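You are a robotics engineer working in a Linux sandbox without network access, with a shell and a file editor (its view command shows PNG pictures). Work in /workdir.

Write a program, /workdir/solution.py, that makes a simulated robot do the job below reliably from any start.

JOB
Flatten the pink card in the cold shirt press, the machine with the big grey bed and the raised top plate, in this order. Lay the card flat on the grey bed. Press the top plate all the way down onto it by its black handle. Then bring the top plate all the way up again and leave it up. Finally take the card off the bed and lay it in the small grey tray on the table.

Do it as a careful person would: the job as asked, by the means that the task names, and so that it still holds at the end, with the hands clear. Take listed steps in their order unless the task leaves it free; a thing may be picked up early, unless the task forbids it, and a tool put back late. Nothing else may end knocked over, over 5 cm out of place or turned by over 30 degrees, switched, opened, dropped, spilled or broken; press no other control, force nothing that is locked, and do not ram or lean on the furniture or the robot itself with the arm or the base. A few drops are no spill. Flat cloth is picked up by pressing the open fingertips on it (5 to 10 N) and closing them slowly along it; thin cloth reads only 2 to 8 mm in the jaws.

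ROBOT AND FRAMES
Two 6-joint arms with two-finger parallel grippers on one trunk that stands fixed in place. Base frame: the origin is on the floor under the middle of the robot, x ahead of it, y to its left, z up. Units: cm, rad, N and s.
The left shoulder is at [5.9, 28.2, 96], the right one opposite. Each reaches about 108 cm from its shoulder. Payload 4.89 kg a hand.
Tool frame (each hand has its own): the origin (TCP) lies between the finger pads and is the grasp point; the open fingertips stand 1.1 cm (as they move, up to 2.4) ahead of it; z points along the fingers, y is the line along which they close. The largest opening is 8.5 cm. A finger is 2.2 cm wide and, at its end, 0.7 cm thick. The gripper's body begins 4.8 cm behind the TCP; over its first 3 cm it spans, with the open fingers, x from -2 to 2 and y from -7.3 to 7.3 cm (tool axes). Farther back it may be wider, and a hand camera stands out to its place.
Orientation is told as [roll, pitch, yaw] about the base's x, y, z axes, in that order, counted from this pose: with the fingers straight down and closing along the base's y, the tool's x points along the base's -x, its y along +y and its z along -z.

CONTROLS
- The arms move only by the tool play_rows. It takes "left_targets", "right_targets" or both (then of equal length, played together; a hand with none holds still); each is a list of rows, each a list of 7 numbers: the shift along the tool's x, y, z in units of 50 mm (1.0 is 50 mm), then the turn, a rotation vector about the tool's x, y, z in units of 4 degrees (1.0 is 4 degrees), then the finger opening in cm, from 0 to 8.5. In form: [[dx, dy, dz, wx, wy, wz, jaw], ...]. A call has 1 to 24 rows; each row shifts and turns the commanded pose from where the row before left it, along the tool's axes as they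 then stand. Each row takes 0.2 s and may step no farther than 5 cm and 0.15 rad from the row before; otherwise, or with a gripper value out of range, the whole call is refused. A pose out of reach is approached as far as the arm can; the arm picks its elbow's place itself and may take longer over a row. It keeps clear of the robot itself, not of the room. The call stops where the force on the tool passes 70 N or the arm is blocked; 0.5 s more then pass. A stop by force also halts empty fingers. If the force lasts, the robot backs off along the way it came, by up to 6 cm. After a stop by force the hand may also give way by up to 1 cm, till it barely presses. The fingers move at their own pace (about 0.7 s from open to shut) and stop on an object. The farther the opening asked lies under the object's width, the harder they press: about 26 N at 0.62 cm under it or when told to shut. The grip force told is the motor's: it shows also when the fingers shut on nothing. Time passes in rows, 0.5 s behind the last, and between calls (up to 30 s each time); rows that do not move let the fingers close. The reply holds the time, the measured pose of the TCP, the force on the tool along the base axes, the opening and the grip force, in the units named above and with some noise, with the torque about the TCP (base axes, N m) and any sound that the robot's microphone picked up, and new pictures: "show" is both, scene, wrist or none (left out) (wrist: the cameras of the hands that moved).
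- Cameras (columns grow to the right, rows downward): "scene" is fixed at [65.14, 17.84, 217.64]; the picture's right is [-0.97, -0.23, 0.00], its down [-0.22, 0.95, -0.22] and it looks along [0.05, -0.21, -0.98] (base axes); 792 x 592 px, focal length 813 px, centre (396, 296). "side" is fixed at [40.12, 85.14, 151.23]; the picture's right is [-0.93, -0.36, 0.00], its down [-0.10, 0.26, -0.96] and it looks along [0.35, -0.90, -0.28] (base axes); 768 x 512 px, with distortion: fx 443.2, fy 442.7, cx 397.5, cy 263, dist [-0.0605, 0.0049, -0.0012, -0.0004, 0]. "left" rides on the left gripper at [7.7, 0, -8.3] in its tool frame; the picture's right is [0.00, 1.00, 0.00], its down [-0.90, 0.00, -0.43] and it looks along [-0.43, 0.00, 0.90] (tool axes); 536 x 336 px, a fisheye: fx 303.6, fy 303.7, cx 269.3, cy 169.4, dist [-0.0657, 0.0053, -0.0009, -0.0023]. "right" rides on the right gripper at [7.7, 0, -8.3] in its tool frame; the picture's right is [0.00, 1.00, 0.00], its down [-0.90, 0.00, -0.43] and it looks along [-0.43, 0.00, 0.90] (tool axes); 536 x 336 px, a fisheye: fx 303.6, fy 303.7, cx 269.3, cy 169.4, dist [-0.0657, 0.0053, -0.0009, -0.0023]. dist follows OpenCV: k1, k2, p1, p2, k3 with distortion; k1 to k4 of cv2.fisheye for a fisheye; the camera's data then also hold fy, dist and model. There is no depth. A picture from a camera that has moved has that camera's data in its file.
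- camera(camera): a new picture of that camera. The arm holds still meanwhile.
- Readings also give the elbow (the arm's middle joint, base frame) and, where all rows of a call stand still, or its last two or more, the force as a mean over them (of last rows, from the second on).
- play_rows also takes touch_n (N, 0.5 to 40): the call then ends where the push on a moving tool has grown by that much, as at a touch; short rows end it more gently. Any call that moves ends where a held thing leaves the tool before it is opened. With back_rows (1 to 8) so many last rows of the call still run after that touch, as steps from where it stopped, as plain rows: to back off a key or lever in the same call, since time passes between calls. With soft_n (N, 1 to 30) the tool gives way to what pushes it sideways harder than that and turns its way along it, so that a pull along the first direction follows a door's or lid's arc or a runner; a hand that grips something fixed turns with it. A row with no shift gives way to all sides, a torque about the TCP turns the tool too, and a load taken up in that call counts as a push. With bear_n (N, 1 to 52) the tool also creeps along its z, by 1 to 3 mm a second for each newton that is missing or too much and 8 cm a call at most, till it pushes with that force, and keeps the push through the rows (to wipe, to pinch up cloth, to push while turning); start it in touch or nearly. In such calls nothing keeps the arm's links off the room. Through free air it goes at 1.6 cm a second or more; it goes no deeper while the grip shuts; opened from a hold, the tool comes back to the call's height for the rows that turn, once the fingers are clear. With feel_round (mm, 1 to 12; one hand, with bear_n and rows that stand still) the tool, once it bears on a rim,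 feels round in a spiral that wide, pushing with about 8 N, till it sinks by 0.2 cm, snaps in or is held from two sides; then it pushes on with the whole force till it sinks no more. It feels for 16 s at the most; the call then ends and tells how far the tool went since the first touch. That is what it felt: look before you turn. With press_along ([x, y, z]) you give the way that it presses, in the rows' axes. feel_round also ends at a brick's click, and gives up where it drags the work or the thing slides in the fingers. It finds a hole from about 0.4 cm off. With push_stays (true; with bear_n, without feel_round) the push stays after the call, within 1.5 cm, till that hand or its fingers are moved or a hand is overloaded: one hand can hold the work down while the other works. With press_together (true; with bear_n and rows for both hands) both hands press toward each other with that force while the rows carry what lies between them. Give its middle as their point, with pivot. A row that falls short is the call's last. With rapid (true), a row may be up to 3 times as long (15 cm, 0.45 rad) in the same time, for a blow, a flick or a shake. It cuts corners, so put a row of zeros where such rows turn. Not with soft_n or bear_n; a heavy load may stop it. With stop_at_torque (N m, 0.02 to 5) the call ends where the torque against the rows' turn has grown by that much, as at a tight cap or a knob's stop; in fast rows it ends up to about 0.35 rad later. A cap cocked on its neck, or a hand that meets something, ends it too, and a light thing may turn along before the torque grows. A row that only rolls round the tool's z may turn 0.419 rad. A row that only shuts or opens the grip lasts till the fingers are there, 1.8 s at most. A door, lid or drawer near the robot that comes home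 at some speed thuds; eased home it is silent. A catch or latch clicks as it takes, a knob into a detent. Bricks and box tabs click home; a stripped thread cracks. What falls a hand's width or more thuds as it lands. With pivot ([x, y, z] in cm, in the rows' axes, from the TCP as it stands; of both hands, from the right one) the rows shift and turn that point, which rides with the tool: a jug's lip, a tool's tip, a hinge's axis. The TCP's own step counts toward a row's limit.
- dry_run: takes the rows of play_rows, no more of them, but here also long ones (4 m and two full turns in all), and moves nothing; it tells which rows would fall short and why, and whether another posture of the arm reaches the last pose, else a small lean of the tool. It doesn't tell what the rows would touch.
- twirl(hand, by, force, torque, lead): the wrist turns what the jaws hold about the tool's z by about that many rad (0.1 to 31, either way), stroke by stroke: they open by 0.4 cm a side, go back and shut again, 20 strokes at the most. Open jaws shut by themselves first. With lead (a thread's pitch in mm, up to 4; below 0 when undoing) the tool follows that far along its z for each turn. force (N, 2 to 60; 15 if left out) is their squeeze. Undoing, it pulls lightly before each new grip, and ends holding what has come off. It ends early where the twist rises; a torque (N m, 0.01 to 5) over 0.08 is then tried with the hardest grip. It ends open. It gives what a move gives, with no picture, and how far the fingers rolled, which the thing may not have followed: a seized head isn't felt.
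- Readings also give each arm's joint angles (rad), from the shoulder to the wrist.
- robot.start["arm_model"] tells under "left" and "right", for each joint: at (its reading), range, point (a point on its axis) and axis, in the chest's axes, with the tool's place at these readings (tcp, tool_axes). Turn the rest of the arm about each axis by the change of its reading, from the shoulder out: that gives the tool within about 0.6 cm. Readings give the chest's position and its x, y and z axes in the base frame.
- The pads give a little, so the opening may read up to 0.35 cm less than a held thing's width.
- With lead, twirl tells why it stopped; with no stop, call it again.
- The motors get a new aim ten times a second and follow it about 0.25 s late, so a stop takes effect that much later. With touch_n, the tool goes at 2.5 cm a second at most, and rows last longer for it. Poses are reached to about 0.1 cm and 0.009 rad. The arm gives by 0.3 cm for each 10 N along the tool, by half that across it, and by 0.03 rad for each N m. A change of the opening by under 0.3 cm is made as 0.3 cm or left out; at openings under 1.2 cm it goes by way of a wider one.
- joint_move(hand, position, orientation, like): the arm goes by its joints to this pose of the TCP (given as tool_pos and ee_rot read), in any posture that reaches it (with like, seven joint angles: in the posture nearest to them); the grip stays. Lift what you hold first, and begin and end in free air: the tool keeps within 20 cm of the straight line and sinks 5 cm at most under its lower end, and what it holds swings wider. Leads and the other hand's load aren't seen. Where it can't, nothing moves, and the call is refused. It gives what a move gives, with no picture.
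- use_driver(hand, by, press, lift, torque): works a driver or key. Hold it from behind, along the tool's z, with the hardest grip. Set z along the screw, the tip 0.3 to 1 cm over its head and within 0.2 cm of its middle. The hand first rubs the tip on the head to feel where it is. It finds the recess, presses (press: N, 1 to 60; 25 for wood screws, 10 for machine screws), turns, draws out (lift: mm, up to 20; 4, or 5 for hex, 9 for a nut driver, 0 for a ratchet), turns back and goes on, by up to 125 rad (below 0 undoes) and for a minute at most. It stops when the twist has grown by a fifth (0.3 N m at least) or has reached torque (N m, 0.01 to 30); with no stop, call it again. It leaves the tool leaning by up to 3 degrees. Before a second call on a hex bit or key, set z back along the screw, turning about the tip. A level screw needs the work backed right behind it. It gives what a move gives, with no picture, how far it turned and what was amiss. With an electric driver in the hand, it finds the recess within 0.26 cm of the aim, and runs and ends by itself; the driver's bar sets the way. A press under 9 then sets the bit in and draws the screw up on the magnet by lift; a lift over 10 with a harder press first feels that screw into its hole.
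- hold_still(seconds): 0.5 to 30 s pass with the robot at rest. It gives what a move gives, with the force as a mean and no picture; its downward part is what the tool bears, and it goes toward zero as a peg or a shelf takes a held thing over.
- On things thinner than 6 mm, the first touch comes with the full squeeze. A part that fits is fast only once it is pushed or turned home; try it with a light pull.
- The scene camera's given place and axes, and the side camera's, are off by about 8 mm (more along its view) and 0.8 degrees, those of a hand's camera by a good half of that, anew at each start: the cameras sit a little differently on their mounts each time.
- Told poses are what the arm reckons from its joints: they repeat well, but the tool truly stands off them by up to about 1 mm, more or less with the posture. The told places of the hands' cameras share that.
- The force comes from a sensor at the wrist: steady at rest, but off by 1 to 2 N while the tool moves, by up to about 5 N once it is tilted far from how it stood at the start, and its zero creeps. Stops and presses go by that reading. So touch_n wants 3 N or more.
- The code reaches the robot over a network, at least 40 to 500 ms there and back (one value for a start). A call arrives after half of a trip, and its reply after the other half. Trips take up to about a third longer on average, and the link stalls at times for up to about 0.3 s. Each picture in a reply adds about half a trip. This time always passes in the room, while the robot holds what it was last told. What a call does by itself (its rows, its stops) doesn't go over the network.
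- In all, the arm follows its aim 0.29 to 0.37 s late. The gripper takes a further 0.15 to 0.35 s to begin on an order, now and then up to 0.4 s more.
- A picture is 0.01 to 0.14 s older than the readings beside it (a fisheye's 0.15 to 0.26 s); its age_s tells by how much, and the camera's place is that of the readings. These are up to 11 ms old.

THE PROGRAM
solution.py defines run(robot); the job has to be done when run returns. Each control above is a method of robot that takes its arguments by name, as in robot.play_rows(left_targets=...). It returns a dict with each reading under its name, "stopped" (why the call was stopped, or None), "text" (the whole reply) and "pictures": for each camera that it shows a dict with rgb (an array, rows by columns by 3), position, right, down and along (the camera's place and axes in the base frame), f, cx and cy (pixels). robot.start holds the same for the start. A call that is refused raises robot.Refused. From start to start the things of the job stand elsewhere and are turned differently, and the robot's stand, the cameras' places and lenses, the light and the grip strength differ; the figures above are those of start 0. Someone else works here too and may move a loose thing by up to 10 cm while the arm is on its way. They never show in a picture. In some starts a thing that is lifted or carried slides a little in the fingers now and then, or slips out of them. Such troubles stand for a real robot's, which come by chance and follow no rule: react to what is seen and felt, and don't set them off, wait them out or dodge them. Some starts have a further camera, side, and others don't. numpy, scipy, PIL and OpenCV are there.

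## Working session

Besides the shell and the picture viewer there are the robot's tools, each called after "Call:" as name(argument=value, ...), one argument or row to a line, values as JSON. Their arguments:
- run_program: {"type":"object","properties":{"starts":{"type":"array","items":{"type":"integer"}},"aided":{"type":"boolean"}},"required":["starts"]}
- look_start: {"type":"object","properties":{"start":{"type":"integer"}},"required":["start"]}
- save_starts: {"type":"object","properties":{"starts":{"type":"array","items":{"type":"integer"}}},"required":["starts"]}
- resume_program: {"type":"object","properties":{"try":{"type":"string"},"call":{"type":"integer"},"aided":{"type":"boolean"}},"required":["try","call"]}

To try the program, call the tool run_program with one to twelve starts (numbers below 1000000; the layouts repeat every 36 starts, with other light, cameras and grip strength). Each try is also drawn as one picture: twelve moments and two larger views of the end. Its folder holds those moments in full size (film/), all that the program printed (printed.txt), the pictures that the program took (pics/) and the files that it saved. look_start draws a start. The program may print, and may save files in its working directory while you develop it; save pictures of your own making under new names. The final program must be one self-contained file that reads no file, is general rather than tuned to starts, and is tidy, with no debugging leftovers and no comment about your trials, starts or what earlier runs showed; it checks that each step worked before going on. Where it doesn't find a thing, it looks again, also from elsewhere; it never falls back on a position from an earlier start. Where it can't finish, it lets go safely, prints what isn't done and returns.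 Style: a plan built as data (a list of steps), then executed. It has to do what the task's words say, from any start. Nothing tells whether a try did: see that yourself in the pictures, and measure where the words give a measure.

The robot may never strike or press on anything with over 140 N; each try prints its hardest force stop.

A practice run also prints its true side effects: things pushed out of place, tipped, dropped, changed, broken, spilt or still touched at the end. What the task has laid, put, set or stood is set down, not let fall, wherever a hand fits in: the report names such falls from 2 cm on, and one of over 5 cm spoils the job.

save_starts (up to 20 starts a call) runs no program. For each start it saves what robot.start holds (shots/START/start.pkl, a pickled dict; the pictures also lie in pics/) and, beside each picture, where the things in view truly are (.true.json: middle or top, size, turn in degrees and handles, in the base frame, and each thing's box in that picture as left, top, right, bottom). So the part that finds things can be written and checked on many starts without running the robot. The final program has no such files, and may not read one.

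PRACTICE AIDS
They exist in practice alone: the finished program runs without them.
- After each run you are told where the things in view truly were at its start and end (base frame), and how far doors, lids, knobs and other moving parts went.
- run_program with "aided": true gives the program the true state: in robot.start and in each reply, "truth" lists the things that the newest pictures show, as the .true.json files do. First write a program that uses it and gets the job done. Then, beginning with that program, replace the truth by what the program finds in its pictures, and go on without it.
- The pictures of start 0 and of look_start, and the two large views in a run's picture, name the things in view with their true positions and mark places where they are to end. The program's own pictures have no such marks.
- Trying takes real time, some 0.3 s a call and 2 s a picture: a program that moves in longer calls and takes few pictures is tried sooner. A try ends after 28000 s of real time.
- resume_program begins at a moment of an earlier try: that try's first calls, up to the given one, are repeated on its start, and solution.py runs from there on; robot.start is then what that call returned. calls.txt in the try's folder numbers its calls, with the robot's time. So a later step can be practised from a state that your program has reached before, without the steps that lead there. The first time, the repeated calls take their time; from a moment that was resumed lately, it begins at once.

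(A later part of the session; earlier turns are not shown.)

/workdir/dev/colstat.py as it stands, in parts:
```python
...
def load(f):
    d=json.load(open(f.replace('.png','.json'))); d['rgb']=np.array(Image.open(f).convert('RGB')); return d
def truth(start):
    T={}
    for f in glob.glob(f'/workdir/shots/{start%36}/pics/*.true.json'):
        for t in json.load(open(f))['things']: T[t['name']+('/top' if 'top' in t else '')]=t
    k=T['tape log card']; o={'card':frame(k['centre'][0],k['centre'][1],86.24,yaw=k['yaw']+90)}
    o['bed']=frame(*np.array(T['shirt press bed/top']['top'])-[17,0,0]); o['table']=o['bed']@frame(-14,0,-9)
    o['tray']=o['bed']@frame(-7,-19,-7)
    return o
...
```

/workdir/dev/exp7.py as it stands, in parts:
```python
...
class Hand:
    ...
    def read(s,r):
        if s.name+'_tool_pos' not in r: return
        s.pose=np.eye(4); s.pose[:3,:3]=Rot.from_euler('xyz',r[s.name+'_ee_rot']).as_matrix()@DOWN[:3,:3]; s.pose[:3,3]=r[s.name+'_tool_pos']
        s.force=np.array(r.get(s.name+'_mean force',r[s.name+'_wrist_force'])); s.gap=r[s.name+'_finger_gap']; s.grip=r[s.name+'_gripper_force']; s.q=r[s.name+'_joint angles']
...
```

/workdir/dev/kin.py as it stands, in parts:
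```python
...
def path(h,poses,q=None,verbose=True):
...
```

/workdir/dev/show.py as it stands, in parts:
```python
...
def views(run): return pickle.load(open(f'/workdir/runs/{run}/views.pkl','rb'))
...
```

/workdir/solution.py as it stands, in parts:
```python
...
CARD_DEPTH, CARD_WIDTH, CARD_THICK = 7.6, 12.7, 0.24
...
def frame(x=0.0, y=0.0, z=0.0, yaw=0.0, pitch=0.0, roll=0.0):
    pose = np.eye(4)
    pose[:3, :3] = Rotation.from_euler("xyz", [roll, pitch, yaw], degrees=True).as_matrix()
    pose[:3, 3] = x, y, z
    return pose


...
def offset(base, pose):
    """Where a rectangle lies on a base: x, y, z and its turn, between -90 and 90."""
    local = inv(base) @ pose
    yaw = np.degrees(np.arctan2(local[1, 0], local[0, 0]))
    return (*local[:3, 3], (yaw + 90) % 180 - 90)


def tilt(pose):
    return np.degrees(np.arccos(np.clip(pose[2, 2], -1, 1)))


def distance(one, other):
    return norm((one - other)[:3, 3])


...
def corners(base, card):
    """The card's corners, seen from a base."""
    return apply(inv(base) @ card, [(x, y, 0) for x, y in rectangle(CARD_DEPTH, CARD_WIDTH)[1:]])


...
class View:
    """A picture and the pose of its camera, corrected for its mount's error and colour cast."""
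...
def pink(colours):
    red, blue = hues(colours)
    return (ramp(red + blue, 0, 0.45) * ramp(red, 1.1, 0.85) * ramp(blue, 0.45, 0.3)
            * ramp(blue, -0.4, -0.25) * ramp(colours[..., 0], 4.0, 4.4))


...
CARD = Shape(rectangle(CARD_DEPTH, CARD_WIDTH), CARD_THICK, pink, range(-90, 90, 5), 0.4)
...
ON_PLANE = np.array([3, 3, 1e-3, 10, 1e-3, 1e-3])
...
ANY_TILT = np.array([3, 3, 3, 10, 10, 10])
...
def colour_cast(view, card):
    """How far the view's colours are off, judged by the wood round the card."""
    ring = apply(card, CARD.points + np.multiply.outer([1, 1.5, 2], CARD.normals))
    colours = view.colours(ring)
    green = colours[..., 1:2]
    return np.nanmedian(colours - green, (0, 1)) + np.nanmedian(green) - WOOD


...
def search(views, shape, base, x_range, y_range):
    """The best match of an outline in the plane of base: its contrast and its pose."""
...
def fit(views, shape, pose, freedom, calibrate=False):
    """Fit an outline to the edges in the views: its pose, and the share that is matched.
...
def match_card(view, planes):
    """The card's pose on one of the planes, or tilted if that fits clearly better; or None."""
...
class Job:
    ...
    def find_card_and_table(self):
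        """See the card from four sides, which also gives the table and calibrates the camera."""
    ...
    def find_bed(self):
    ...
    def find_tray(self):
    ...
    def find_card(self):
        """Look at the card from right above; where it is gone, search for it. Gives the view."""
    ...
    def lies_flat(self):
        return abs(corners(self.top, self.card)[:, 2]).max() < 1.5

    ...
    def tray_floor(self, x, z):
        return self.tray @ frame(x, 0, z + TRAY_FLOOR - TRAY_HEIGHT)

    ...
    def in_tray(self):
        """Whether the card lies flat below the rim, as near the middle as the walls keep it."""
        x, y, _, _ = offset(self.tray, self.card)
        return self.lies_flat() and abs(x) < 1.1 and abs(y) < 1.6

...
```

View /workdir/dev/m3.png

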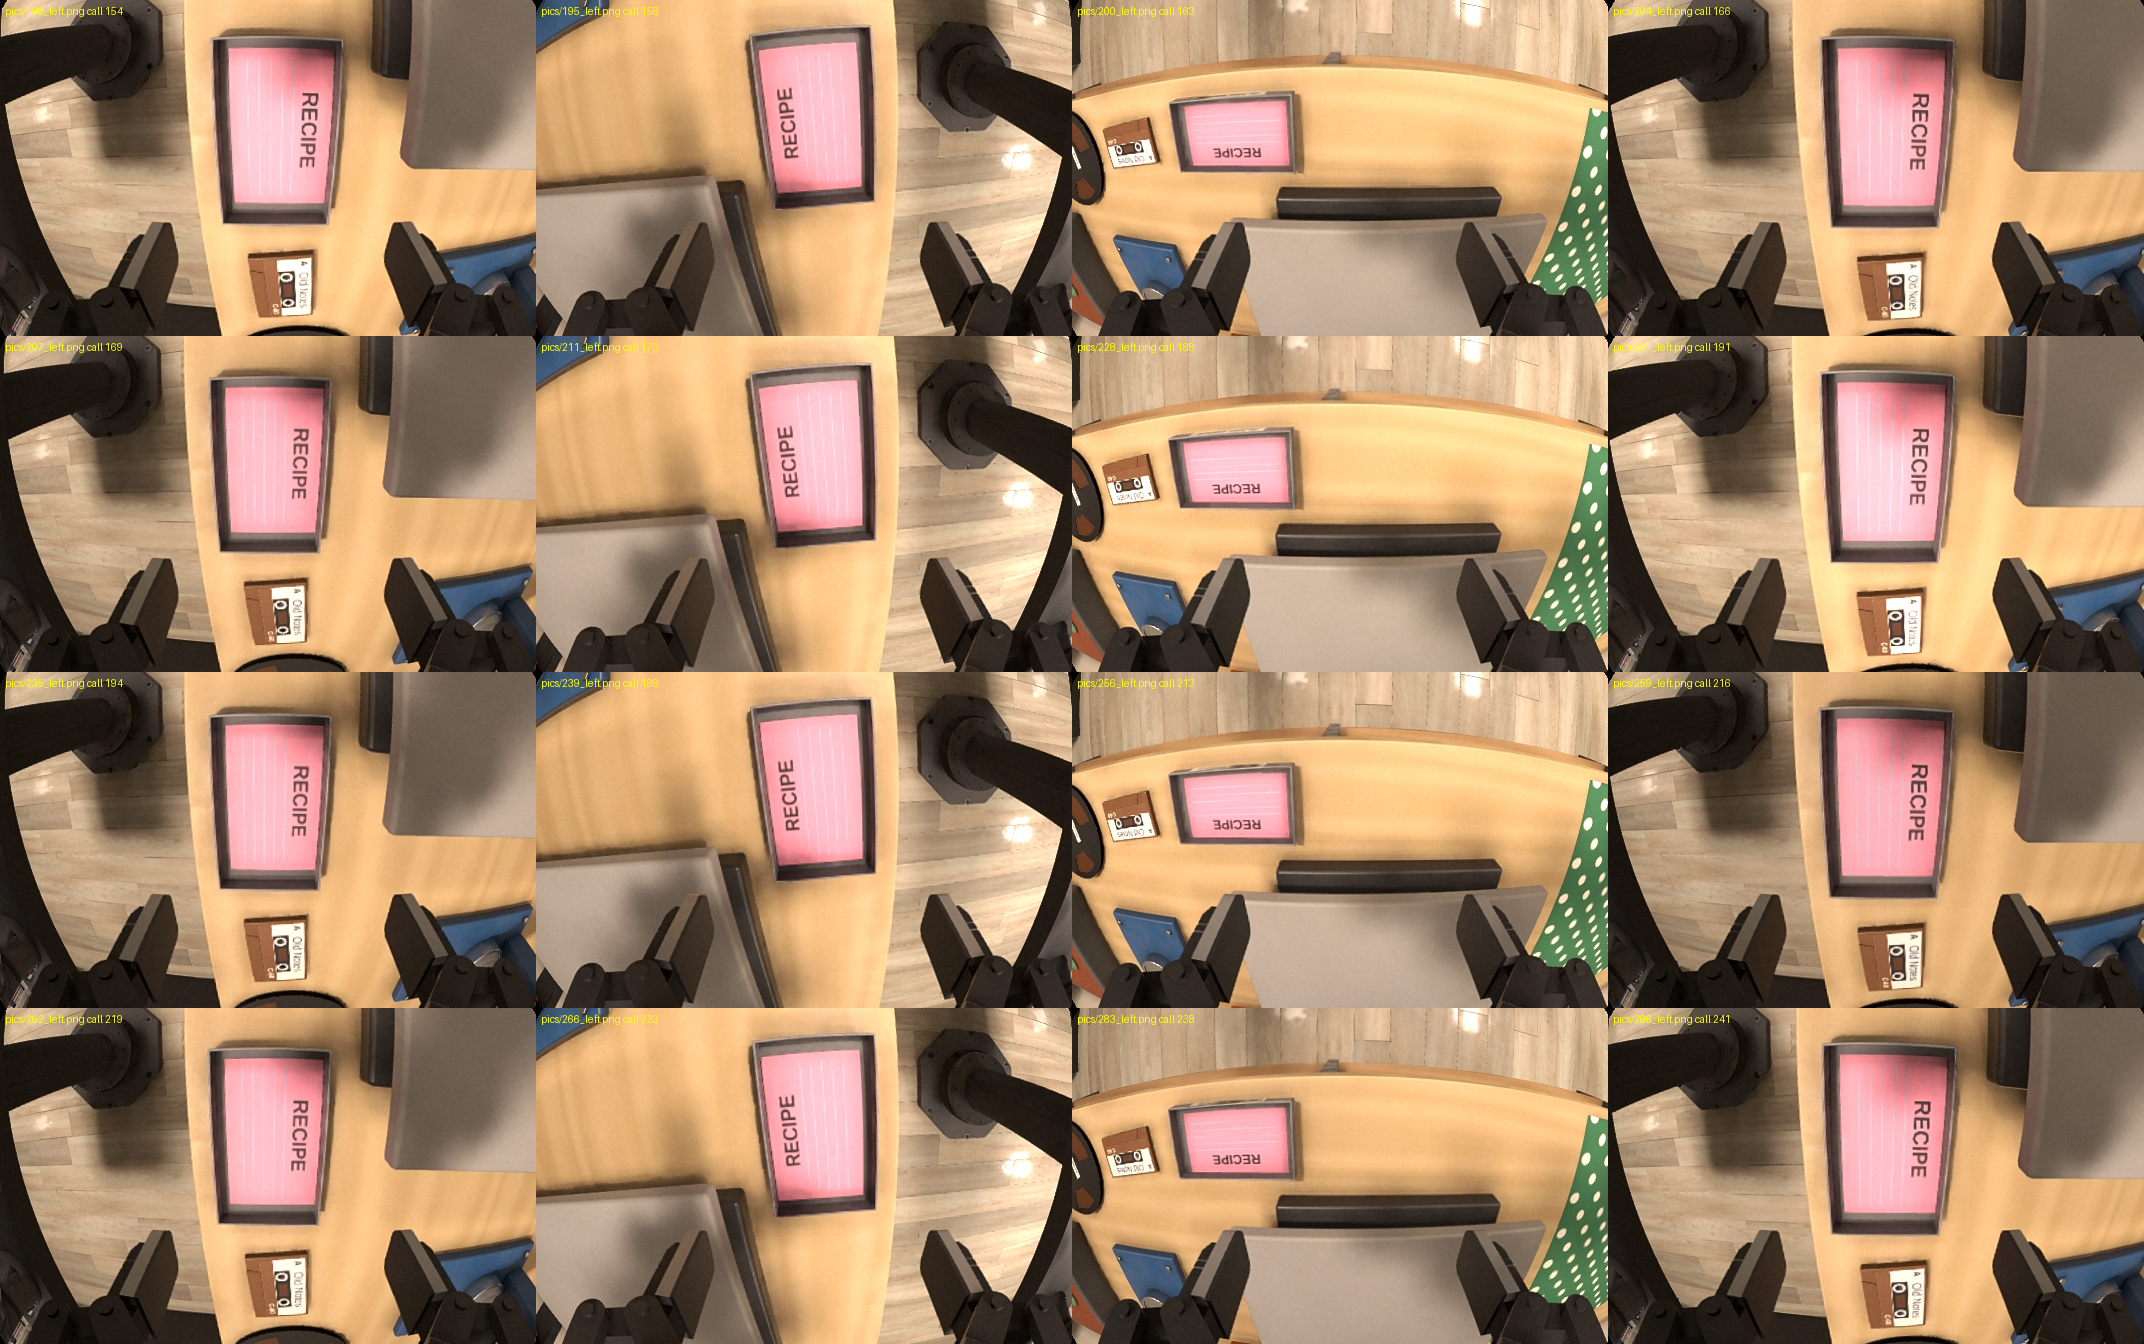

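```bash
cd /workdir; cp solution.py dev/final_v3.py; cat > dev/replay.py <<'EOF'
"""Replay one try's survey, then chosen later pictures, through the perception."""
import sys, glob, os
import numpy as np, cv2
sys.path.insert(0,'/workdir/dev')
import colstat as C
np.set_printoptions(precision=2,suppress=True,linewidth=200)
def survey(src,d,verbose=True,deg=lambda p:p):
    G={}; exec(open(src).read(),G)
    pics=[deg(C.load(f)) for f in [f for f in sorted(glob.glob(d+'/pics/*.png')) if not os.path.basename(f).startswith('000')][:12]]
    class R:
        start={}
        def hold_still(s,**k): return {}
        def camera(s,camera): return {'pictures':{camera:pics.pop(0)}}
    job=G['Job'](R()); job.travel=lambda *a,**k:None; job.left.move=lambda *a,**k:None
    nm={id(G[k]):k.lower() for k in ('CARD','TRAY','BED','TABLE')}; fit=G['fit']
    def f2(v,sh,*a,**k):
        p,m=fit(v,sh,*a,**k)
        if verbose: print('   fit',nm[id(sh)],len(v),'share %.2f'%m,np.array(G['offset'](np.eye(4),p)),'tilt %.1f'%G['tilt'](p))
        return p,m
    G['fit']=f2
    job.find_card_and_table(); job.find_bed(); job.find_tray()
    return G,job,pics
if __name__=='__main__':
    d=sys.argv[2]; G,job,pics=survey(sys.argv[1],d); print('cast',getattr(job,'cast',None))
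    pics[:]=[C.load(f'{d}/pics/{n}_left.png') for n in sys.argv[3:]]
    job.card=job.tray_floor(0,.24); v=job.find_card()
    print(G['corners'](job.table,job.card), job.lies_flat(), job.in_tray())
    cv2.imwrite('/workdir/dev/m4.png',cv2.resize((G['pink'](v.image)*255).astype(np.uint8),None,fx=2,fy=2))
EOF
python3 dev/replay.py dev/final_v3.py runs/034_start503266 190 195; echo ---- old; cp dev/m4.png dev/m5.png; python3 dev/replay.py dev/final_v2.py runs/034_start503266 190 195
python3 - <<'EOF'
from PIL import Image
a=Image.open('/workdir/dev/m5.png').convert('RGB').crop((300,0,800,560)); b=Image.open('/workdir/dev/m4.png').convert('RGB').crop((300,0,800,560))
c=Image.open('/workdir/runs/034_start503266/pics/190_left.png').convert('RGB').resize((1072,672)).crop((300,0,800,560))
m=Image.new('RGB',(1500,560)); m.paste(c,(0,0)); m.paste(a,(500,0)); m.paste(b,(1000,0)); m.save('/workdir/dev/m4.png')
EOF
```

```text
   fit card 1 share 1.00 [63.57 12.19 86.63 -0.42] tilt 0.0
   fit card 4 share 1.00 [63.95 11.62 86.33 -0.36] tilt 0.0
   fit table 2 share 0.63 [56.07 12.02 86.09 -0.21] tilt 0.0
   fit bed 1 share 0.77 [70.21  9.14 95.09 -0.07] tilt 0.0
   fit bed 2 share 0.75 [70.16  9.13 95.09 -0.13] tilt 0.0
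   fit tray 1 share 0.50 [62.93 -9.92 88.09 -0.32] tilt 0.0
   fit tray 1 share 0.96 [63.13 -9.89 88.09 -0.31] tilt 0.0
cast [0.25 0.28 0.23]
   fit card 1 share 0.40 [64.16 -9.94 86.33 -0.09] tilt 0.0
   fit card 1 share 0.85 [63.58 -9.49 88.47 -1.02] tilt 10.8
   fit card 1 share 0.39 [59.51 -6.78 95.33 89.68] tilt 0.0
   fit card 1 share 0.41 [59.49 -6.72 95.39 89.6 ] tilt 1.4
   fit card 2 share 0.58 [63.54 -9.53 88.32 -1.09] tilt 10.0
[[ 11.24 -24.99   1.06]
 [ 11.47 -12.48   3.25]
 [  3.87 -12.37   3.39]
 [  3.64 -24.87   1.2 ]] False False
---- old
   fit card 1 share 1.00 [63.57 12.19 86.63 -0.42] tilt 0.0
   fit card 4 share 1.00 [63.95 11.62 86.32 -0.35] tilt 0.0
   fit table 2 share 0.64 [56.05 12.02 86.08 -0.2 ] tilt 0.0
   fit bed 1 share 0.77 [70.23  9.13 95.08 -0.06] tilt 0.0
   fit bed 2 share 0.74 [70.17  9.15 95.08 -0.19] tilt 0.0
   fit tray 1 share 0.50 [ 62.94 -10.29  88.08  -0.25] tilt 0.0
   fit tray 1 share 0.97 [63.13 -9.9  88.08 -0.31] tilt 0.0
cast None
   fit card 1 share 0.35 [64.14 -9.96 86.32  0.09] tilt 0.0
   fit card 1 share 0.69 [63.59 -9.51 88.33 -0.67] tilt 9.9
   fit card 1 share 0.41 [ 59.51  -6.8   95.32 -89.95] tilt 0.0
   fit card 1 share 0.40 [59.49 -6.71 95.46 89.76] tilt 1.2
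   fit card 2 share 0.46 [63.26 -8.87 91.65 -3.09] tilt 24.7
[[ 10.57 -24.     2.67]
 [ 11.57 -12.46   7.87]
 [  4.   -12.08   8.48]
 [  3.   -23.62   3.28]] False False
```

View /workdir/dev/m4.png

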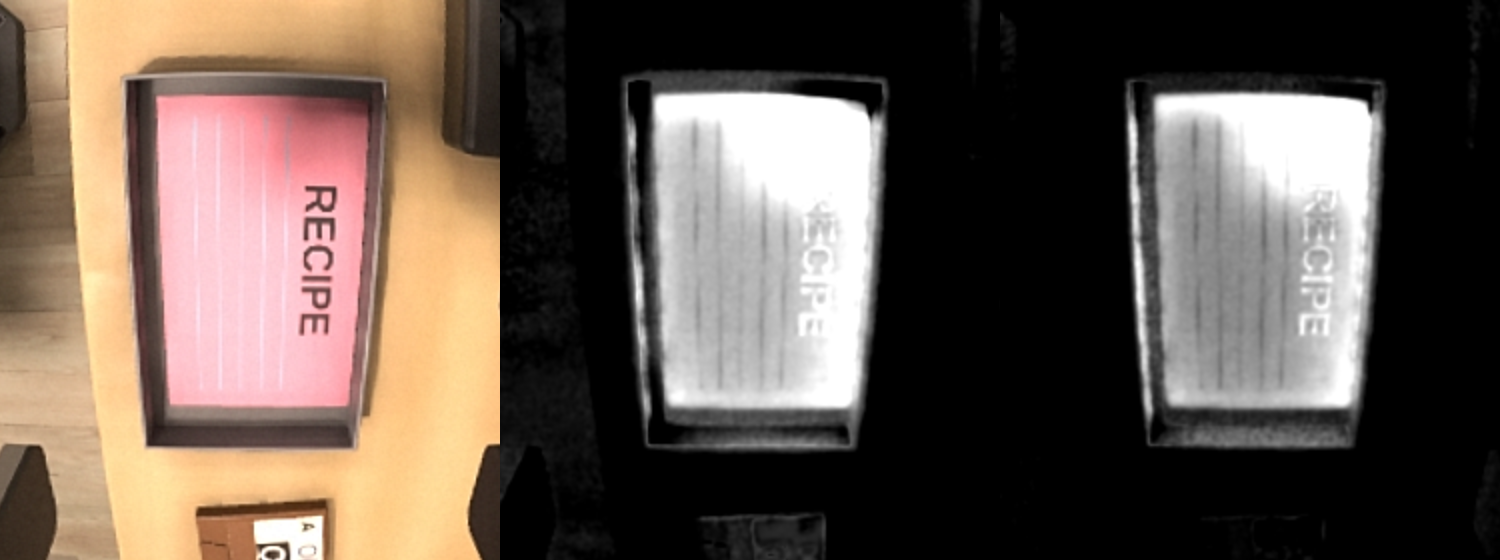

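```bash
cd /workdir; cat dev/mkcases.py | head -40; echo -----; cat dev/cases.py | head -40; echo ----; ls runs/*/views.pkl | wc -l; python3 - <<'EOF'
import pickle,glob
for f in sorted(glob.glob('/workdir/runs/0[12]*/views.pkl')):
    try: V=pickle.load(open(f,'rb'))
    except Exception as e: print(f,e); continue
    t=[(v['tag'],v['truth']['tape log card']['tilt']) for v in V if v['where']=='find_card' and 'tape log card' in v['truth'] and v['truth']['tape log card'].get('tilt',0)>2]
    if t: print(f,t[:14])
EOF
```

```text
import sys,json,glob,pickle
C=eval(sys.argv[1]); out=[]
for s,c in C.items():
    f=glob.glob(f'/workdir/shots/{s}/**/*scene*.true.json',recursive=True)[0]
    T=json.load(open(f)); T=T if isinstance(T,list) else T.get('things',T)
    k=[t for t in T if t['name']=='tape log card'][0]
    out.append((k['centre'][0],k['centre'][1],c)); print(s,out[-1])
open('/workdir/dev/cases.py','w').write('CASES = %r\n'%out)
-----
CASES = [(63.9, 11.6, ('bed', -0.5)), (63.2, 15.3, ('bed', -0.5)), (61.2, 15.2, ('tray', -1.5, 4, -10)), (62.2, 7.9, ('tray', -1, 7, 0)), (64.0, 4.7, ('tray', 0, 11, 5)), (64.5, 8.4, ('tray', -2, 0, 0))]
----
82Traceback (most recent call last):
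  File "<stdin>", line 5, in <module>
KeyError: 'where'
```

```bash
cd /workdir; cat > dev/mkset.py <<'EOF'
"""Collect the close views of the card from earlier tries, with each try's calibration."""
import pickle,glob,os,sys
import numpy as np
sys.path.insert(0,'/workdir/dev')
import colstat as C, replay
out=[]
# aided tries: truth is known for every view
for f in sorted(glob.glob('/workdir/runs/0[12]*/views.pkl')):
    V=pickle.load(open(f,'rb'))
    if not V or 'where' not in V[0]: continue
    s=int(os.path.dirname(f).split('start')[1]); T=C.truth(s)
    first=[v for v in V if v['cam']=='left' and v['where']=='find_card_and_table']
    if not first: continue
    k=first[0]['truth']['tape log card']
    cast=C.colour_cast(C.View(first[0]['pic']),C.frame(k['centre'][0],k['centre'][1],86.24,yaw=k['yaw']+90))
    for i,v in enumerate(V):
        if v['cam']!='left' or v['where'] not in('find_card','press_down','grip_card','hover_over_tray') or 'tape log card' not in v['truth']: continue
        out.append(dict(run=os.path.dirname(f)[-14:],tag=v['tag'],where=v['where'],pic=v['pic'],mount=v['mount'],cast=cast,card=v['truth']['tape log card'],tray=v['truth'].get('blank badge tray'),T=T))
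print(len(out),'aided views;',sum(o['card']['tilt']>2 for o in out if o['where']=='find_card'),'tilted')
# unaided tries: the last view shows the card flat in the tray
tray=[]
for d in sorted(glob.glob('/workdir/runs/0*_start*')):
    n=int(os.path.basename(d)[:3])
    if n not in (22,23,24,33,34) or 'Done' not in open(d+'/printed.txt').read(): continue
    G,job,_=replay.survey('/workdir/solution.py',d,False)
    fs=sorted(glob.glob(d+'/pics/*_left.png'))
    for f in ([d+'/pics/%s_left.png'%n for n in ('190','207','235','262')] if '503266' in d else fs[-1:]):
        tray.append(dict(run=os.path.basename(d),pic=C.load(f),mount=job.mount,cast=job.cast,table=job.table,bed=job.bed,tray=job.tray))
print(len(tray),'in-tray views')
pickle.dump((out,tray),open('/workdir/dev/set.pkl','wb'))
EOF
python3 dev/mkset.py
cat > dev/evalset.py <<'EOF'
import pickle,sys,os
os.environ['OMP_NUM_THREADS']='1'; os.environ['OPENBLAS_NUM_THREADS']='1'
import numpy as np, cv2
from multiprocessing import Pool
cv2.setNumThreads(1)
np.set_printoptions(precision=2,suppress=True,linewidth=200)
exec(open(sys.argv[1]).read())
aided,tray=pickle.load(open('/workdir/dev/set.pkl','rb'))
def gain(p,g): return dict(p,rgb=np.clip(p['rgb']*np.exp(g),0,255).astype(np.uint8))
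def in_tray(a):
    o,g=tray[a[0]],a[1]
    v=View(gain(o['pic'],g),o['mount'],o['cast']+g); plane=o['table']@frame(*offset(o['table'],o['tray'])[:2],CARD_THICK)
    _,guess=search([v],CARD,plane,(-12,12),(-12,12))
    p0,s0=fit([v],CARD,guess,ON_PLANE); p1,s1=fit([v],CARD,guess,ANY_TILT)
    card=match_card(v,[plane]); ok=card is not None and abs(corners(o['table'],card)[:,2]).max()<1.5
    return o['run'],s0,s1,ok,tilt(p1),np.array(offset(o['tray'],p0))
def close(i):
    o=aided[i]; k=o['card']; v=View(o['pic'],o['mount'],o['cast']); T=o['T']
    true=frame(k['centre'][0],k['centre'][1],k['centre'][2]+.12,yaw=k['yaw']+90)
    if o['where']=='find_card':
        card=match_card(v,[top@frame(*offset(top,true)[:2],CARD_THICK) for top in (T['table'],T['bed'])])
        if card is None: return o['where'],k['tilt'],None
        return o['where'],k['tilt'],(distance(card,true),tilt(card))
    if k['tilt']>2: return o['where'],k['tilt'],'skip'
    c,g=search([v],CARD,true,(-10,10),(-10,10)); p,s=fit([v],CARD,g,ON_PLANE)
    return o['where'],k['tilt'],(distance(p,true),c,s)
if __name__=='__main__':
  with Pool(2) as P:
    for g in (0,.12,-.3):
        R=P.map(in_tray,[(i,g) for i in range(len(tray))]); R.sort(key=lambda r:r[1]-r[2])
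        print('gain',g,'wrong',sum(not r[3] for r in R),'of',len(R),'flat share: min %.2f median %.2f'%(min(r[1] for r in R),np.median([r[1] for r in R])))
        for r in R[:5]: print('    %s flat %.2f tilt %.2f ok %s %.1f'%r[:5],r[5])
    if len(sys.argv)>2:
        R=P.map(close,range(len(aided)))
        for name,sel in (('flat',lambda t:t<=2),('tilted',lambda t:t>2)):
            x=[(t,r) for w,t,r in R if w=='find_card' and sel(t)]; y=np.array([(*r,t) for t,r in x if r])
            print('find_card',name,len(x),'none',sum(r is None for _,r in x),'err 50/90/100',np.percentile(y[:,0],[50,90,100]),'tilt err',np.percentile(abs(y[:,1]-y[:,2]),[50,90,100]))
        for w0 in ('press_down','grip_card'):
            y=np.array([r for w,t,r in R if w==w0 and r!='skip'])
            print(w0,len(y),'err',np.percentile(y[:,0],[50,90,100]),'contrast',np.percentile(y[:,1],[0,5,50]),'share',np.percentile(y[:,2],[0,5,50]))
EOF
time python3 dev/evalset.py dev/final_v3.py all
python3 - <<'EOF'
import sys; sys.path.insert(0,'/workdir/dev')
import colstat as C, numpy as np
np.set_printoptions(precision=2,suppress=True,linewidth=200)
v=C.View(C.load('/workdir/runs/034_start503266/pics/190_left.png'),cast=(.25,.28,.23))
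for row in (60,150): print(row); print(v.image[row,322:346].T); print(C.pink(v.image[row,322:346]))
EOF
```

```text
1254 aided views; 368 tilted
61 in-tray views
gain 0 wrong 7 of 61 flat share: min 0.40 median 0.76
    033_start144008 flat 0.50 tilt 1.00 ok True 0.5 [ 0.12 -0.29 -1.76  0.7 ]
    034_start251031 flat 0.50 tilt 1.00 ok True 0.5 [ 0.09 -0.2  -1.76  0.86]
    033_start144001 flat 0.53 tilt 1.00 ok True 0.4 [-0.01 -0.02 -1.76  0.21]
    034_start503266 flat 0.40 tilt 0.85 ok False 10.8 [ 1.02 -0.05 -1.76  0.23]
    034_start987123 flat 0.56 tilt 1.00 ok True 0.1 [-0.03 -0.25 -1.76  0.34]
gain 0.12 wrong 8 of 61 flat share: min 0.38 median 0.76
    033_start144008 flat 0.50 tilt 1.00 ok True 0.5 [ 0.12 -0.29 -1.76  0.69]
    034_start251031 flat 0.50 tilt 1.00 ok True 0.5 [ 0.08  0.03 -1.76  0.73]
    033_start144001 flat 0.53 tilt 0.99 ok True 0.4 [-0.01 -0.03 -1.76  0.21]
    034_start987123 flat 0.56 tilt 1.00 ok True 0.1 [-0.03 -0.25 -1.76  0.34]
    023_start36035 flat 0.59 tilt 1.00 ok True 0.4 [-0.03 -0.06 -1.76 -0.19]
gain -0.3 wrong 6 of 61 flat share: min 0.40 median 0.76
    033_start144008 flat 0.50 tilt 1.00 ok True 0.4 [ 0.12 -0.29 -1.76  0.71]
    034_start251031 flat 0.50 tilt 1.00 ok True 0.5 [ 0.09 -0.2  -1.76  0.84]
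    033_start144001 flat 0.53 tilt 1.00 ok True 0.4 [-0.01 -0.02 -1.76  0.23]
    034_start987123 flat 0.56 tilt 1.00 ok True 0.1 [-0.03 -0.25 -1.76  0.34]
    022_start7233 flat 0.40 tilt 0.82 ok False 6.4 [ 0.78  0.11 -1.76 -0.12]
find_card flat 614 none 35 err 50/90/100 [ 0.13  0.87 12.77] tilt err [0.   1.26 8.22]
find_card tilted 368 none 14 err 50/90/100 [ 0.25  2.   12.91] tilt err [111.43 157.9  180.  ]
press_down 146 err [0.16 0.24 0.42] contrast [0.8  0.84 0.92] share [0.5  0.6  0.81]
grip_card 63 err [0.22 0.31 0.5 ] contrast [0.75 0.8  0.94] share [0.62 0.81 0.99]
60
[[4.9  4.88 4.87 4.87 4.86 4.85 4.83 4.82 4.81 4.8  4.76 4.62 4.35 4.2  4.28 4.33 4.31 4.31 4.39 4.49 4.5  4.44 4.44 4.49]
 [4.27 4.25 4.24 4.24 4.24 4.22 4.2  4.19 4.19 4.19 4.18 4.06 3.81 3.72 3.89 3.94 3.92 3.95 4.1  4.26 4.28 4.19 4.16 4.2 ]
 [4.36 4.35 4.33 4.33 4.33 4.32 4.3  4.29 4.28 4.29 4.27 4.14 3.88 3.77 3.92 3.98 3.94 3.97 4.11 4.24 4.19 4.   3.89 3.9 ]]
[1.   1.   1.   1.   1.   1.   1.   1.   1.   1.   1.   1.   0.89 0.49 0.66 0.76 0.72 0.66 0.64 0.46 0.3  0.14 0.01 0.  ]
150
[[5.3  5.3  5.3  5.3  5.3  5.27 5.11 4.8  4.71 4.77 4.78 4.78 4.85 4.95 4.89 4.66 4.53 4.56 4.68 4.9  5.12 5.23 5.27 5.29]
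 [4.92 4.92 4.92 4.92 4.93 4.91 4.74 4.39 4.32 4.4  4.42 4.44 4.57 4.73 4.68 4.41 4.24 4.24 4.37 4.61 4.85 4.97 5.   5.01]
 [5.02 5.02 5.02 5.02 5.03 5.   4.81 4.44 4.35 4.43 4.44 4.46 4.57 4.72 4.63 4.28 3.99 3.94 4.03 4.28 4.55 4.66 4.69 4.7 ]]
[1.   1.   1.   1.   1.   1.   0.99 1.   0.93 0.88 0.87 0.8  0.64 0.48 0.37 0.27 0.12 0.02 0.   0.   0.   0.   0.   0.  ]
real	0m39.551s
user	1m16.187s
sys	0m0.549s
```

```bash
cd /workdir && ls && ls dev && cat dev/a_vision.py
```

```text
dev
pics
runs
shots
solution.py
start0
a_vision.py
b_motion.py
b_motion_v1.txt
build.sh
cam.py
cases.py
clear.py
col.py
colstat.py
evalset.py
exp1.py
exp2.py
exp3.py
exp4.py
exp5.py
exp6.py
exp7.py
final_v1.py
final_v2.py
final_v3.py
h1.py
h2.py
k2.py
kin.py
lib0.py
lib1.py
m1.png
m2.png
m3.png
m4.png
m5.png
mkcases.py
mkset.py
mont.py
replay.py
set.pkl
show.py
stat.py
stress.py
summ.py
t1.py
t2.py
t3.py
t4.py
t5.py
t6.py
t7.py
t8.py
test_drop.py
test_resume.py
test_spike.py
test_tray.py
z_dev.py
"""Flatten the pink card in the cold shirt press, then lay it in the grey tray.

The left hand looks, slides the card until it juts over an edge, and works the
press's handle. The right hand takes the card by its faces, carries it, and helps
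to lift the handle out of its catch. Every place comes from the cameras or from
touch. Lengths are in cm, angles in degrees, forces in N; a pose is a 4 x 4 matrix.
"""
from collections import namedtuple
from contextlib import suppress

import cv2
import numpy as np
from numpy.linalg import inv, norm
from scipy.ndimage import gaussian_filter1d
from scipy.optimize import least_squares
from scipy.spatial.transform import Rotation

# Sizes of the things. Depth runs away from the robot, width across it.
CARD_DEPTH, CARD_WIDTH, CARD_THICK = 7.6, 12.7, 0.24
TRAY_DEPTH, TRAY_WIDTH, TRAY_HEIGHT, TRAY_WALL, TRAY_FLOOR = 9.0, 15.0, 2.0, 0.4, 0.3
BED_WIDTH, BED_THICK, BED_RISE = 36.0, 2.0, 9.0
HINGE_BACK, HINGE_UP = 40.5, 6.0                # from the middle of the bed's front edge
HANDLE_OUT, HANDLE_UP = 45.45, 5.0              # from the hinge, with the plate shut
HANDLE_RADIUS, PLATE_RAISED = 1.1, 55.0


class Setback(Exception):
    """Something did not go as planned; the step may be tried again."""


# ---------------------------------------------------------------- geometry

def frame(x=0.0, y=0.0, z=0.0, yaw=0.0, pitch=0.0, roll=0.0):
    pose = np.eye(4)
    pose[:3, :3] = Rotation.from_euler("xyz", [roll, pitch, yaw], degrees=True).as_matrix()
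    pose[:3, 3] = x, y, z
    return pose


def apply(pose, points):
    return np.asarray(points) @ pose[:3, :3].T + pose[:3, 3]


def offset(base, pose):
    """Where a rectangle lies on a base: x, y, z and its turn, between -90 and 90."""
    local = inv(base) @ pose
    yaw = np.degrees(np.arctan2(local[1, 0], local[0, 0]))
    return (*local[:3, 3], (yaw + 90) % 180 - 90)


def tilt(pose):
    return np.degrees(np.arccos(np.clip(pose[2, 2], -1, 1)))


def distance(one, other):
    return norm((one - other)[:3, 3])


def rectangle(depth, width):
    x, y = depth / 2, width / 2
    return [(-x, -y), (x, -y), (x, y), (-x, y), (-x, -y)]


def corners(base, card):
    """The card's corners, seen from a base."""
    return apply(inv(base) @ card, [(x, y, 0) for x, y in rectangle(CARD_DEPTH, CARD_WIDTH)[1:]])


# ---------------------------------------------------------------- perception

class View:
    """A picture and the pose of its camera, corrected for its mount's error and colour cast."""

    def __init__(self, picture, mount=np.eye(4), cast=(0, 0, 0)):
        self.lens = picture
        self.told = np.eye(4)
        self.told[:3] = np.array([picture[k] for k in ("right", "down", "along", "position")]).T
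        self.pose = self.told @ mount
        smooth = cv2.GaussianBlur(picture["rgb"].astype(np.float32), (0, 0), 0.8)
        self.image = np.log(smooth + 4) - np.float32(cast)

    def colours(self, points):
        """Log colours at a 2-D array of points; NaN where they are out of sight."""
        lens = self.lens
        x, y, z = np.moveaxis(apply(inv(self.pose), points), -1, 0)
        off_axis = np.hypot(x, y) + 1e-9
        angle = np.arctan2(off_axis, z)
        if lens.get("model") == "fisheye":
            bend = np.polyval([*lens["dist"][::-1], 1], angle ** 2)
            x, y = x / off_axis * angle * bend, y / off_axis * angle * bend
        else:
            k1, k2, p1, p2, k3 = lens.get("dist", [0] * 5)
            x, y = x / np.maximum(z, 1), y / np.maximum(z, 1)
            r2 = x * x + y * y
            bend = np.polyval([k3, k2, k1, 1], r2)
            x, y = (x * bend + 2 * p1 * x * y + p2 * (r2 + 2 * x * x),
                    y * bend + 2 * p2 * x * y + p1 * (r2 + 2 * y * y))
        column = np.where(angle < 1.1, lens["f"] * x + lens["cx"], -9)
        row = np.clip(lens.get("fy", lens["f"]) * y + lens["cy"], -9, 9999)
        return cv2.remap(self.image, column.astype(np.float32), row.astype(np.float32),
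                         cv2.INTER_LINEAR, borderValue=(np.nan,) * 3)


def ramp(value, low, high):
    return np.clip((value - low) / (high - low), 0, 1)


def hues(colours):
    return colours[..., 0] - colours[..., 1], colours[..., 2] - colours[..., 1]


def pink(colours):
    red, blue = hues(colours)
    return (ramp(red + blue, 0, 0.45) * ramp(red, 1.1, 0.85) * ramp(blue, 0.45, 0.3)
            * ramp(blue, -0.4, -0.25) * ramp(colours[..., 0], 4.0, 4.4))


def wooden(colours):
    red, blue = hues(colours)
    return ramp(red - 2 * blue, 0.25, 1.1)


def not_wooden(colours):
    return 1 - wooden(colours)


def pale_grey(colours):
    red, blue = hues(colours)
    return ramp(np.hypot(red - 0.08, blue + 0.11), 0.33, 0.08) * ramp(colours[..., 1], 3.6, 5.0)


class Shape:
    """The outline of a slab's top face, and the colour that tells it from what is round it."""

    def __init__(self, corners, height, colour, yaws, contrast):
        points, normals = [], []
        for start, end in zip(corners, corners[1:]):
            start, end = np.array([*start, 0.0]), np.array([*end, 0.0])
            length = norm(end - start)
            along = (end - start) / length
            for part in np.linspace(0.6, length - 0.6, int(length * 2)):
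                points.append(start + part * along)
                normals.append([along[1], -along[0], 0])
        self.points, self.normals = np.array(points), np.array(normals)
        self.height, self.colour, self.yaws, self.contrast = height, colour, yaws, contrast


CARD = Shape(rectangle(CARD_DEPTH, CARD_WIDTH), CARD_THICK, pink, range(-90, 90, 5), 0.4)
TRAY = Shape(rectangle(TRAY_DEPTH, TRAY_WIDTH), TRAY_HEIGHT, not_wooden, range(-90, 90, 5), 0.3)
TABLE = Shape([(0, 25), (0, -25)], 0, wooden, range(-20, 21, 2), 0.12)
BED = Shape([(14, BED_WIDTH / 2), (0, BED_WIDTH / 2), (0, -BED_WIDTH / 2), (14, -BED_WIDTH / 2)],
            BED_THICK, pale_grey, range(-20, 21, 2), 0.3)

# How far a fit may move a pose: x, y, z, yaw, pitch, roll.
ON_PLANE = np.array([3, 3, 1e-3, 10, 1e-3, 1e-3])
ANY_HEIGHT = np.array([3, 3, 3, 10, 1e-3, 1e-3])
ANY_TILT = np.array([3, 3, 3, 10, 10, 10])
MOUNT_ERROR = np.array([0.5, 0.5, 0.5, 0.6, 0.6, 0.6])

WOOD = np.array([5.3, 5.06, 4.74])              # the table's log colour in neutral light


def colour_cast(view, card):
    """How far the view's colours are off, judged by the wood round the card."""
    ring = apply(card, CARD.points + np.multiply.outer([1, 1.5, 2], CARD.normals))
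    colours = view.colours(ring)
    green = colours[..., 1:2]
    return np.nanmedian(colours - green, (0, 1)) + np.nanmedian(green) - WOOD


def plane_grid(base, xs, ys):
    x, y = np.meshgrid(xs, ys, indexing="ij")
    return apply(base, np.stack([x, y, np.zeros_like(x)], -1))


def spot_pink(views):
    """The point within reach where several views agree on a pink patch, or None."""
    xs, ys = np.arange(30.0, 110), np.arange(-60.0, 60)
    best, spot = 0.8, None
    for z in range(66, 106):
        grid = plane_grid(frame(z=z), xs, ys)
        seen = sum(np.nan_to_num(pink(view.colours(grid))) for view in views)
        patch = cv2.GaussianBlur(seen, (0, 0), 2.5) - cv2.GaussianBlur(seen, (0, 0), 8)
        if patch.max() > best:
            best, spot = patch.max(), frame(*grid.reshape(-1, 3)[patch.argmax()])
    return spot


def search(views, shape, base, x_range, y_range):
    """The best match of an outline in the plane of base: its contrast and its pose."""
    cell = 0.4
    half = int((norm(shape.points, axis=1).max() + 3) / cell)
    xs, ys = (np.arange(low - half * cell, high + half * cell, cell)
              for low, high in (x_range, y_range))
    layers = np.array([shape.colour(view.colours(plane_grid(base, xs, ys))) for view in views])
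    seen = np.isfinite(layers).sum(0)
    image = np.where(seen, np.nansum(layers, 0) / np.maximum(seen, 1), 0.5).astype(np.float32)
    band = np.array([0.4, 0.8, 1.2, 1.6, 2.0])
    best, pose = -np.inf, None
    for yaw in shape.yaws:
        kernel = np.zeros((2 * half + 1,) * 2, np.float32)
        for sign in (-1, 1):
            points = shape.points[:, None] - sign * band[:, None] * shape.normals[:, None]
            index = np.rint(apply(frame(yaw=yaw), points.reshape(-1, 3)) / cell).astype(int) + half
            np.add.at(kernel, (index[:, 0], index[:, 1]), sign / len(index))
        score = cv2.matchTemplate(image, kernel, cv2.TM_CCORR)
        if score.max() > best:
            i, j = np.unravel_index(score.argmax(), score.shape)
            best, pose = score.max(), base @ frame(xs[i + half], ys[j + half], yaw=yaw)
    return best, pose


def edge_rays(view, shape, pose, reach):
    """Outline points near which the view shows an edge, their normals, and the rays to it."""
    eye = apply(inv(pose), view.pose[:3, 3])
    facing = ((eye - shape.points) * shape.normals).sum(1) > 0
    points = shape.points - np.outer(facing, [0, 0, shape.height])
    pitch = norm(eye) / view.lens["f"] / 3
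    margin = 9
    count = int(reach / pitch) + margin
    shifts = pitch * np.arange(-count, count + 1)
    samples = apply(pose, points[:, None] + shifts[:, None] * shape.normals[:, None])
    colours = view.colours(samples)
    visible = np.isfinite(colours).all((1, 2))
    colours = np.nan_to_num(colours)
    profile = shape.colour(colours)
    peak = gaussian_filter1d(profile, 4, axis=1, order=1)[:, margin:-margin].argmin(1) + margin
    each = np.arange(len(points))
    drop = profile[each, peak - margin] - profile[each, peak + margin]
    keep = visible & (drop > shape.contrast)
    # The edge lies where the inner colour has half given way to the outer one.
    window = np.exp(colours[each[:, None], peak[:, None] + np.arange(-margin, margin + 1)])
    window -= window[:, -1:]
    inner = (window * window[:, :1]).sum(2) / ((window[:, :1] ** 2).sum(2) + 1)
    shift = shifts[peak] + pitch * (np.clip(inner, 0, 1).sum(1) - margin - 0.5)
    rays = apply(inv(view.pose) @ pose, points + shift[:, None] * shape.normals)
    return points[keep], shape.normals[keep], rays[keep]


def edge_misses(camera, pose, points, normals, rays):
    """How far outside the outline the rays pass."""
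    local = inv(pose) @ camera
    eye, rays = local[:3, 3], rays @ local[:3, :3].T
    hits = eye + rays * ((points[:, 2] - eye[2]) / rays[:, 2])[:, None]
    return ((hits - points) * normals).sum(1)


def fit(views, shape, pose, freedom, calibrate=False):
    """Fit an outline to the edges in the views: its pose, and the share that is matched.

    With calibrate, the views' common camera mount is corrected as well.
    """
    spread = np.r_[freedom, MOUNT_ERROR] if calibrate else freedom
    change = np.zeros(len(spread))

    def cameras(values):
        return [view.told @ frame(*values[6:]) if calibrate else view.pose for view in views]

    def misses(values):
        return np.concatenate([edge_misses(camera, pose @ frame(*values[:6]), *edge)
                               for camera, edge in zip(cameras(values), edges)])

    for reach in (1.2, 0.6, 0.3):
        edges = [edge_rays(view, shape, pose @ frame(*change[:6]), reach) for view in views]
        change = least_squares(lambda values: np.r_[misses(values), 0.1 * values / spread], change,
                               x_scale=spread, loss="cauchy", f_scale=reach / 4).x
        for view, camera in zip(views, cameras(change)):
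            view.pose = camera
    matched = (abs(misses(change)) < 0.12).sum() / len(shape.points) / len(views)
    return pose @ frame(*change[:6]), matched


def find(views, shape, base, x_range, y_range, freedom=ON_PLANE, share=0.5):
    """The pose of a shape near the plane of base, or None if it is not clearly there."""
    contrast, pose = search(views, shape, base, x_range, y_range)
    if contrast < shape.contrast:
        return None
    pose, matched = fit(views, shape, pose, freedom)
    return pose if matched >= share else None


def still_there(view, shape, pose, slack=1.0):
    seen = find([view], shape, pose, (-10, 10), (-10, 10), share=0.2)
    return seen is not None and distance(seen, pose) < slack


def match_card(view, planes):
    """The card's pose on one of the planes, or tilted if that fits clearly better; or None."""
    best, card = 0.5, None
    for plane in planes:
        _, guess = search([view], CARD, plane, (-12, 12), (-12, 12))
        for freedom, handicap in ((ON_PLANE, 0), (ANY_TILT, 0.1)):
            pose, matched = fit([view], CARD, guess, freedom)
            if matched - handicap > best:
                best, card = matched - handicap, pose
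    return card


def plate_angle(view, hinge):
    """The plate's angle, from where its dark handle shows; None if it does not."""
    bar = [(-HANDLE_OUT, y, HANDLE_UP) for y in np.linspace(-5, 7, 25)]
    best, found = 0.3, None
    for angle in np.arange(30, 70, 0.1):
        middle = apply(hinge @ frame(pitch=angle), bar)
        across = np.cross(hinge[:3, 1], middle[0] - view.pose[:3, 3])
        shifts = np.outer([-1.6, -1.2, -0.3, 0, 0.3, 1.2, 1.6], across / norm(across))
        light = view.colours(middle + shifts[:, None])[..., 1].mean(1)
        darkness = min(light[:2].mean(), light[5:].mean()) - light[2:5].mean()
        if darkness > best:
            best, found = darkness, angle
    return found
```

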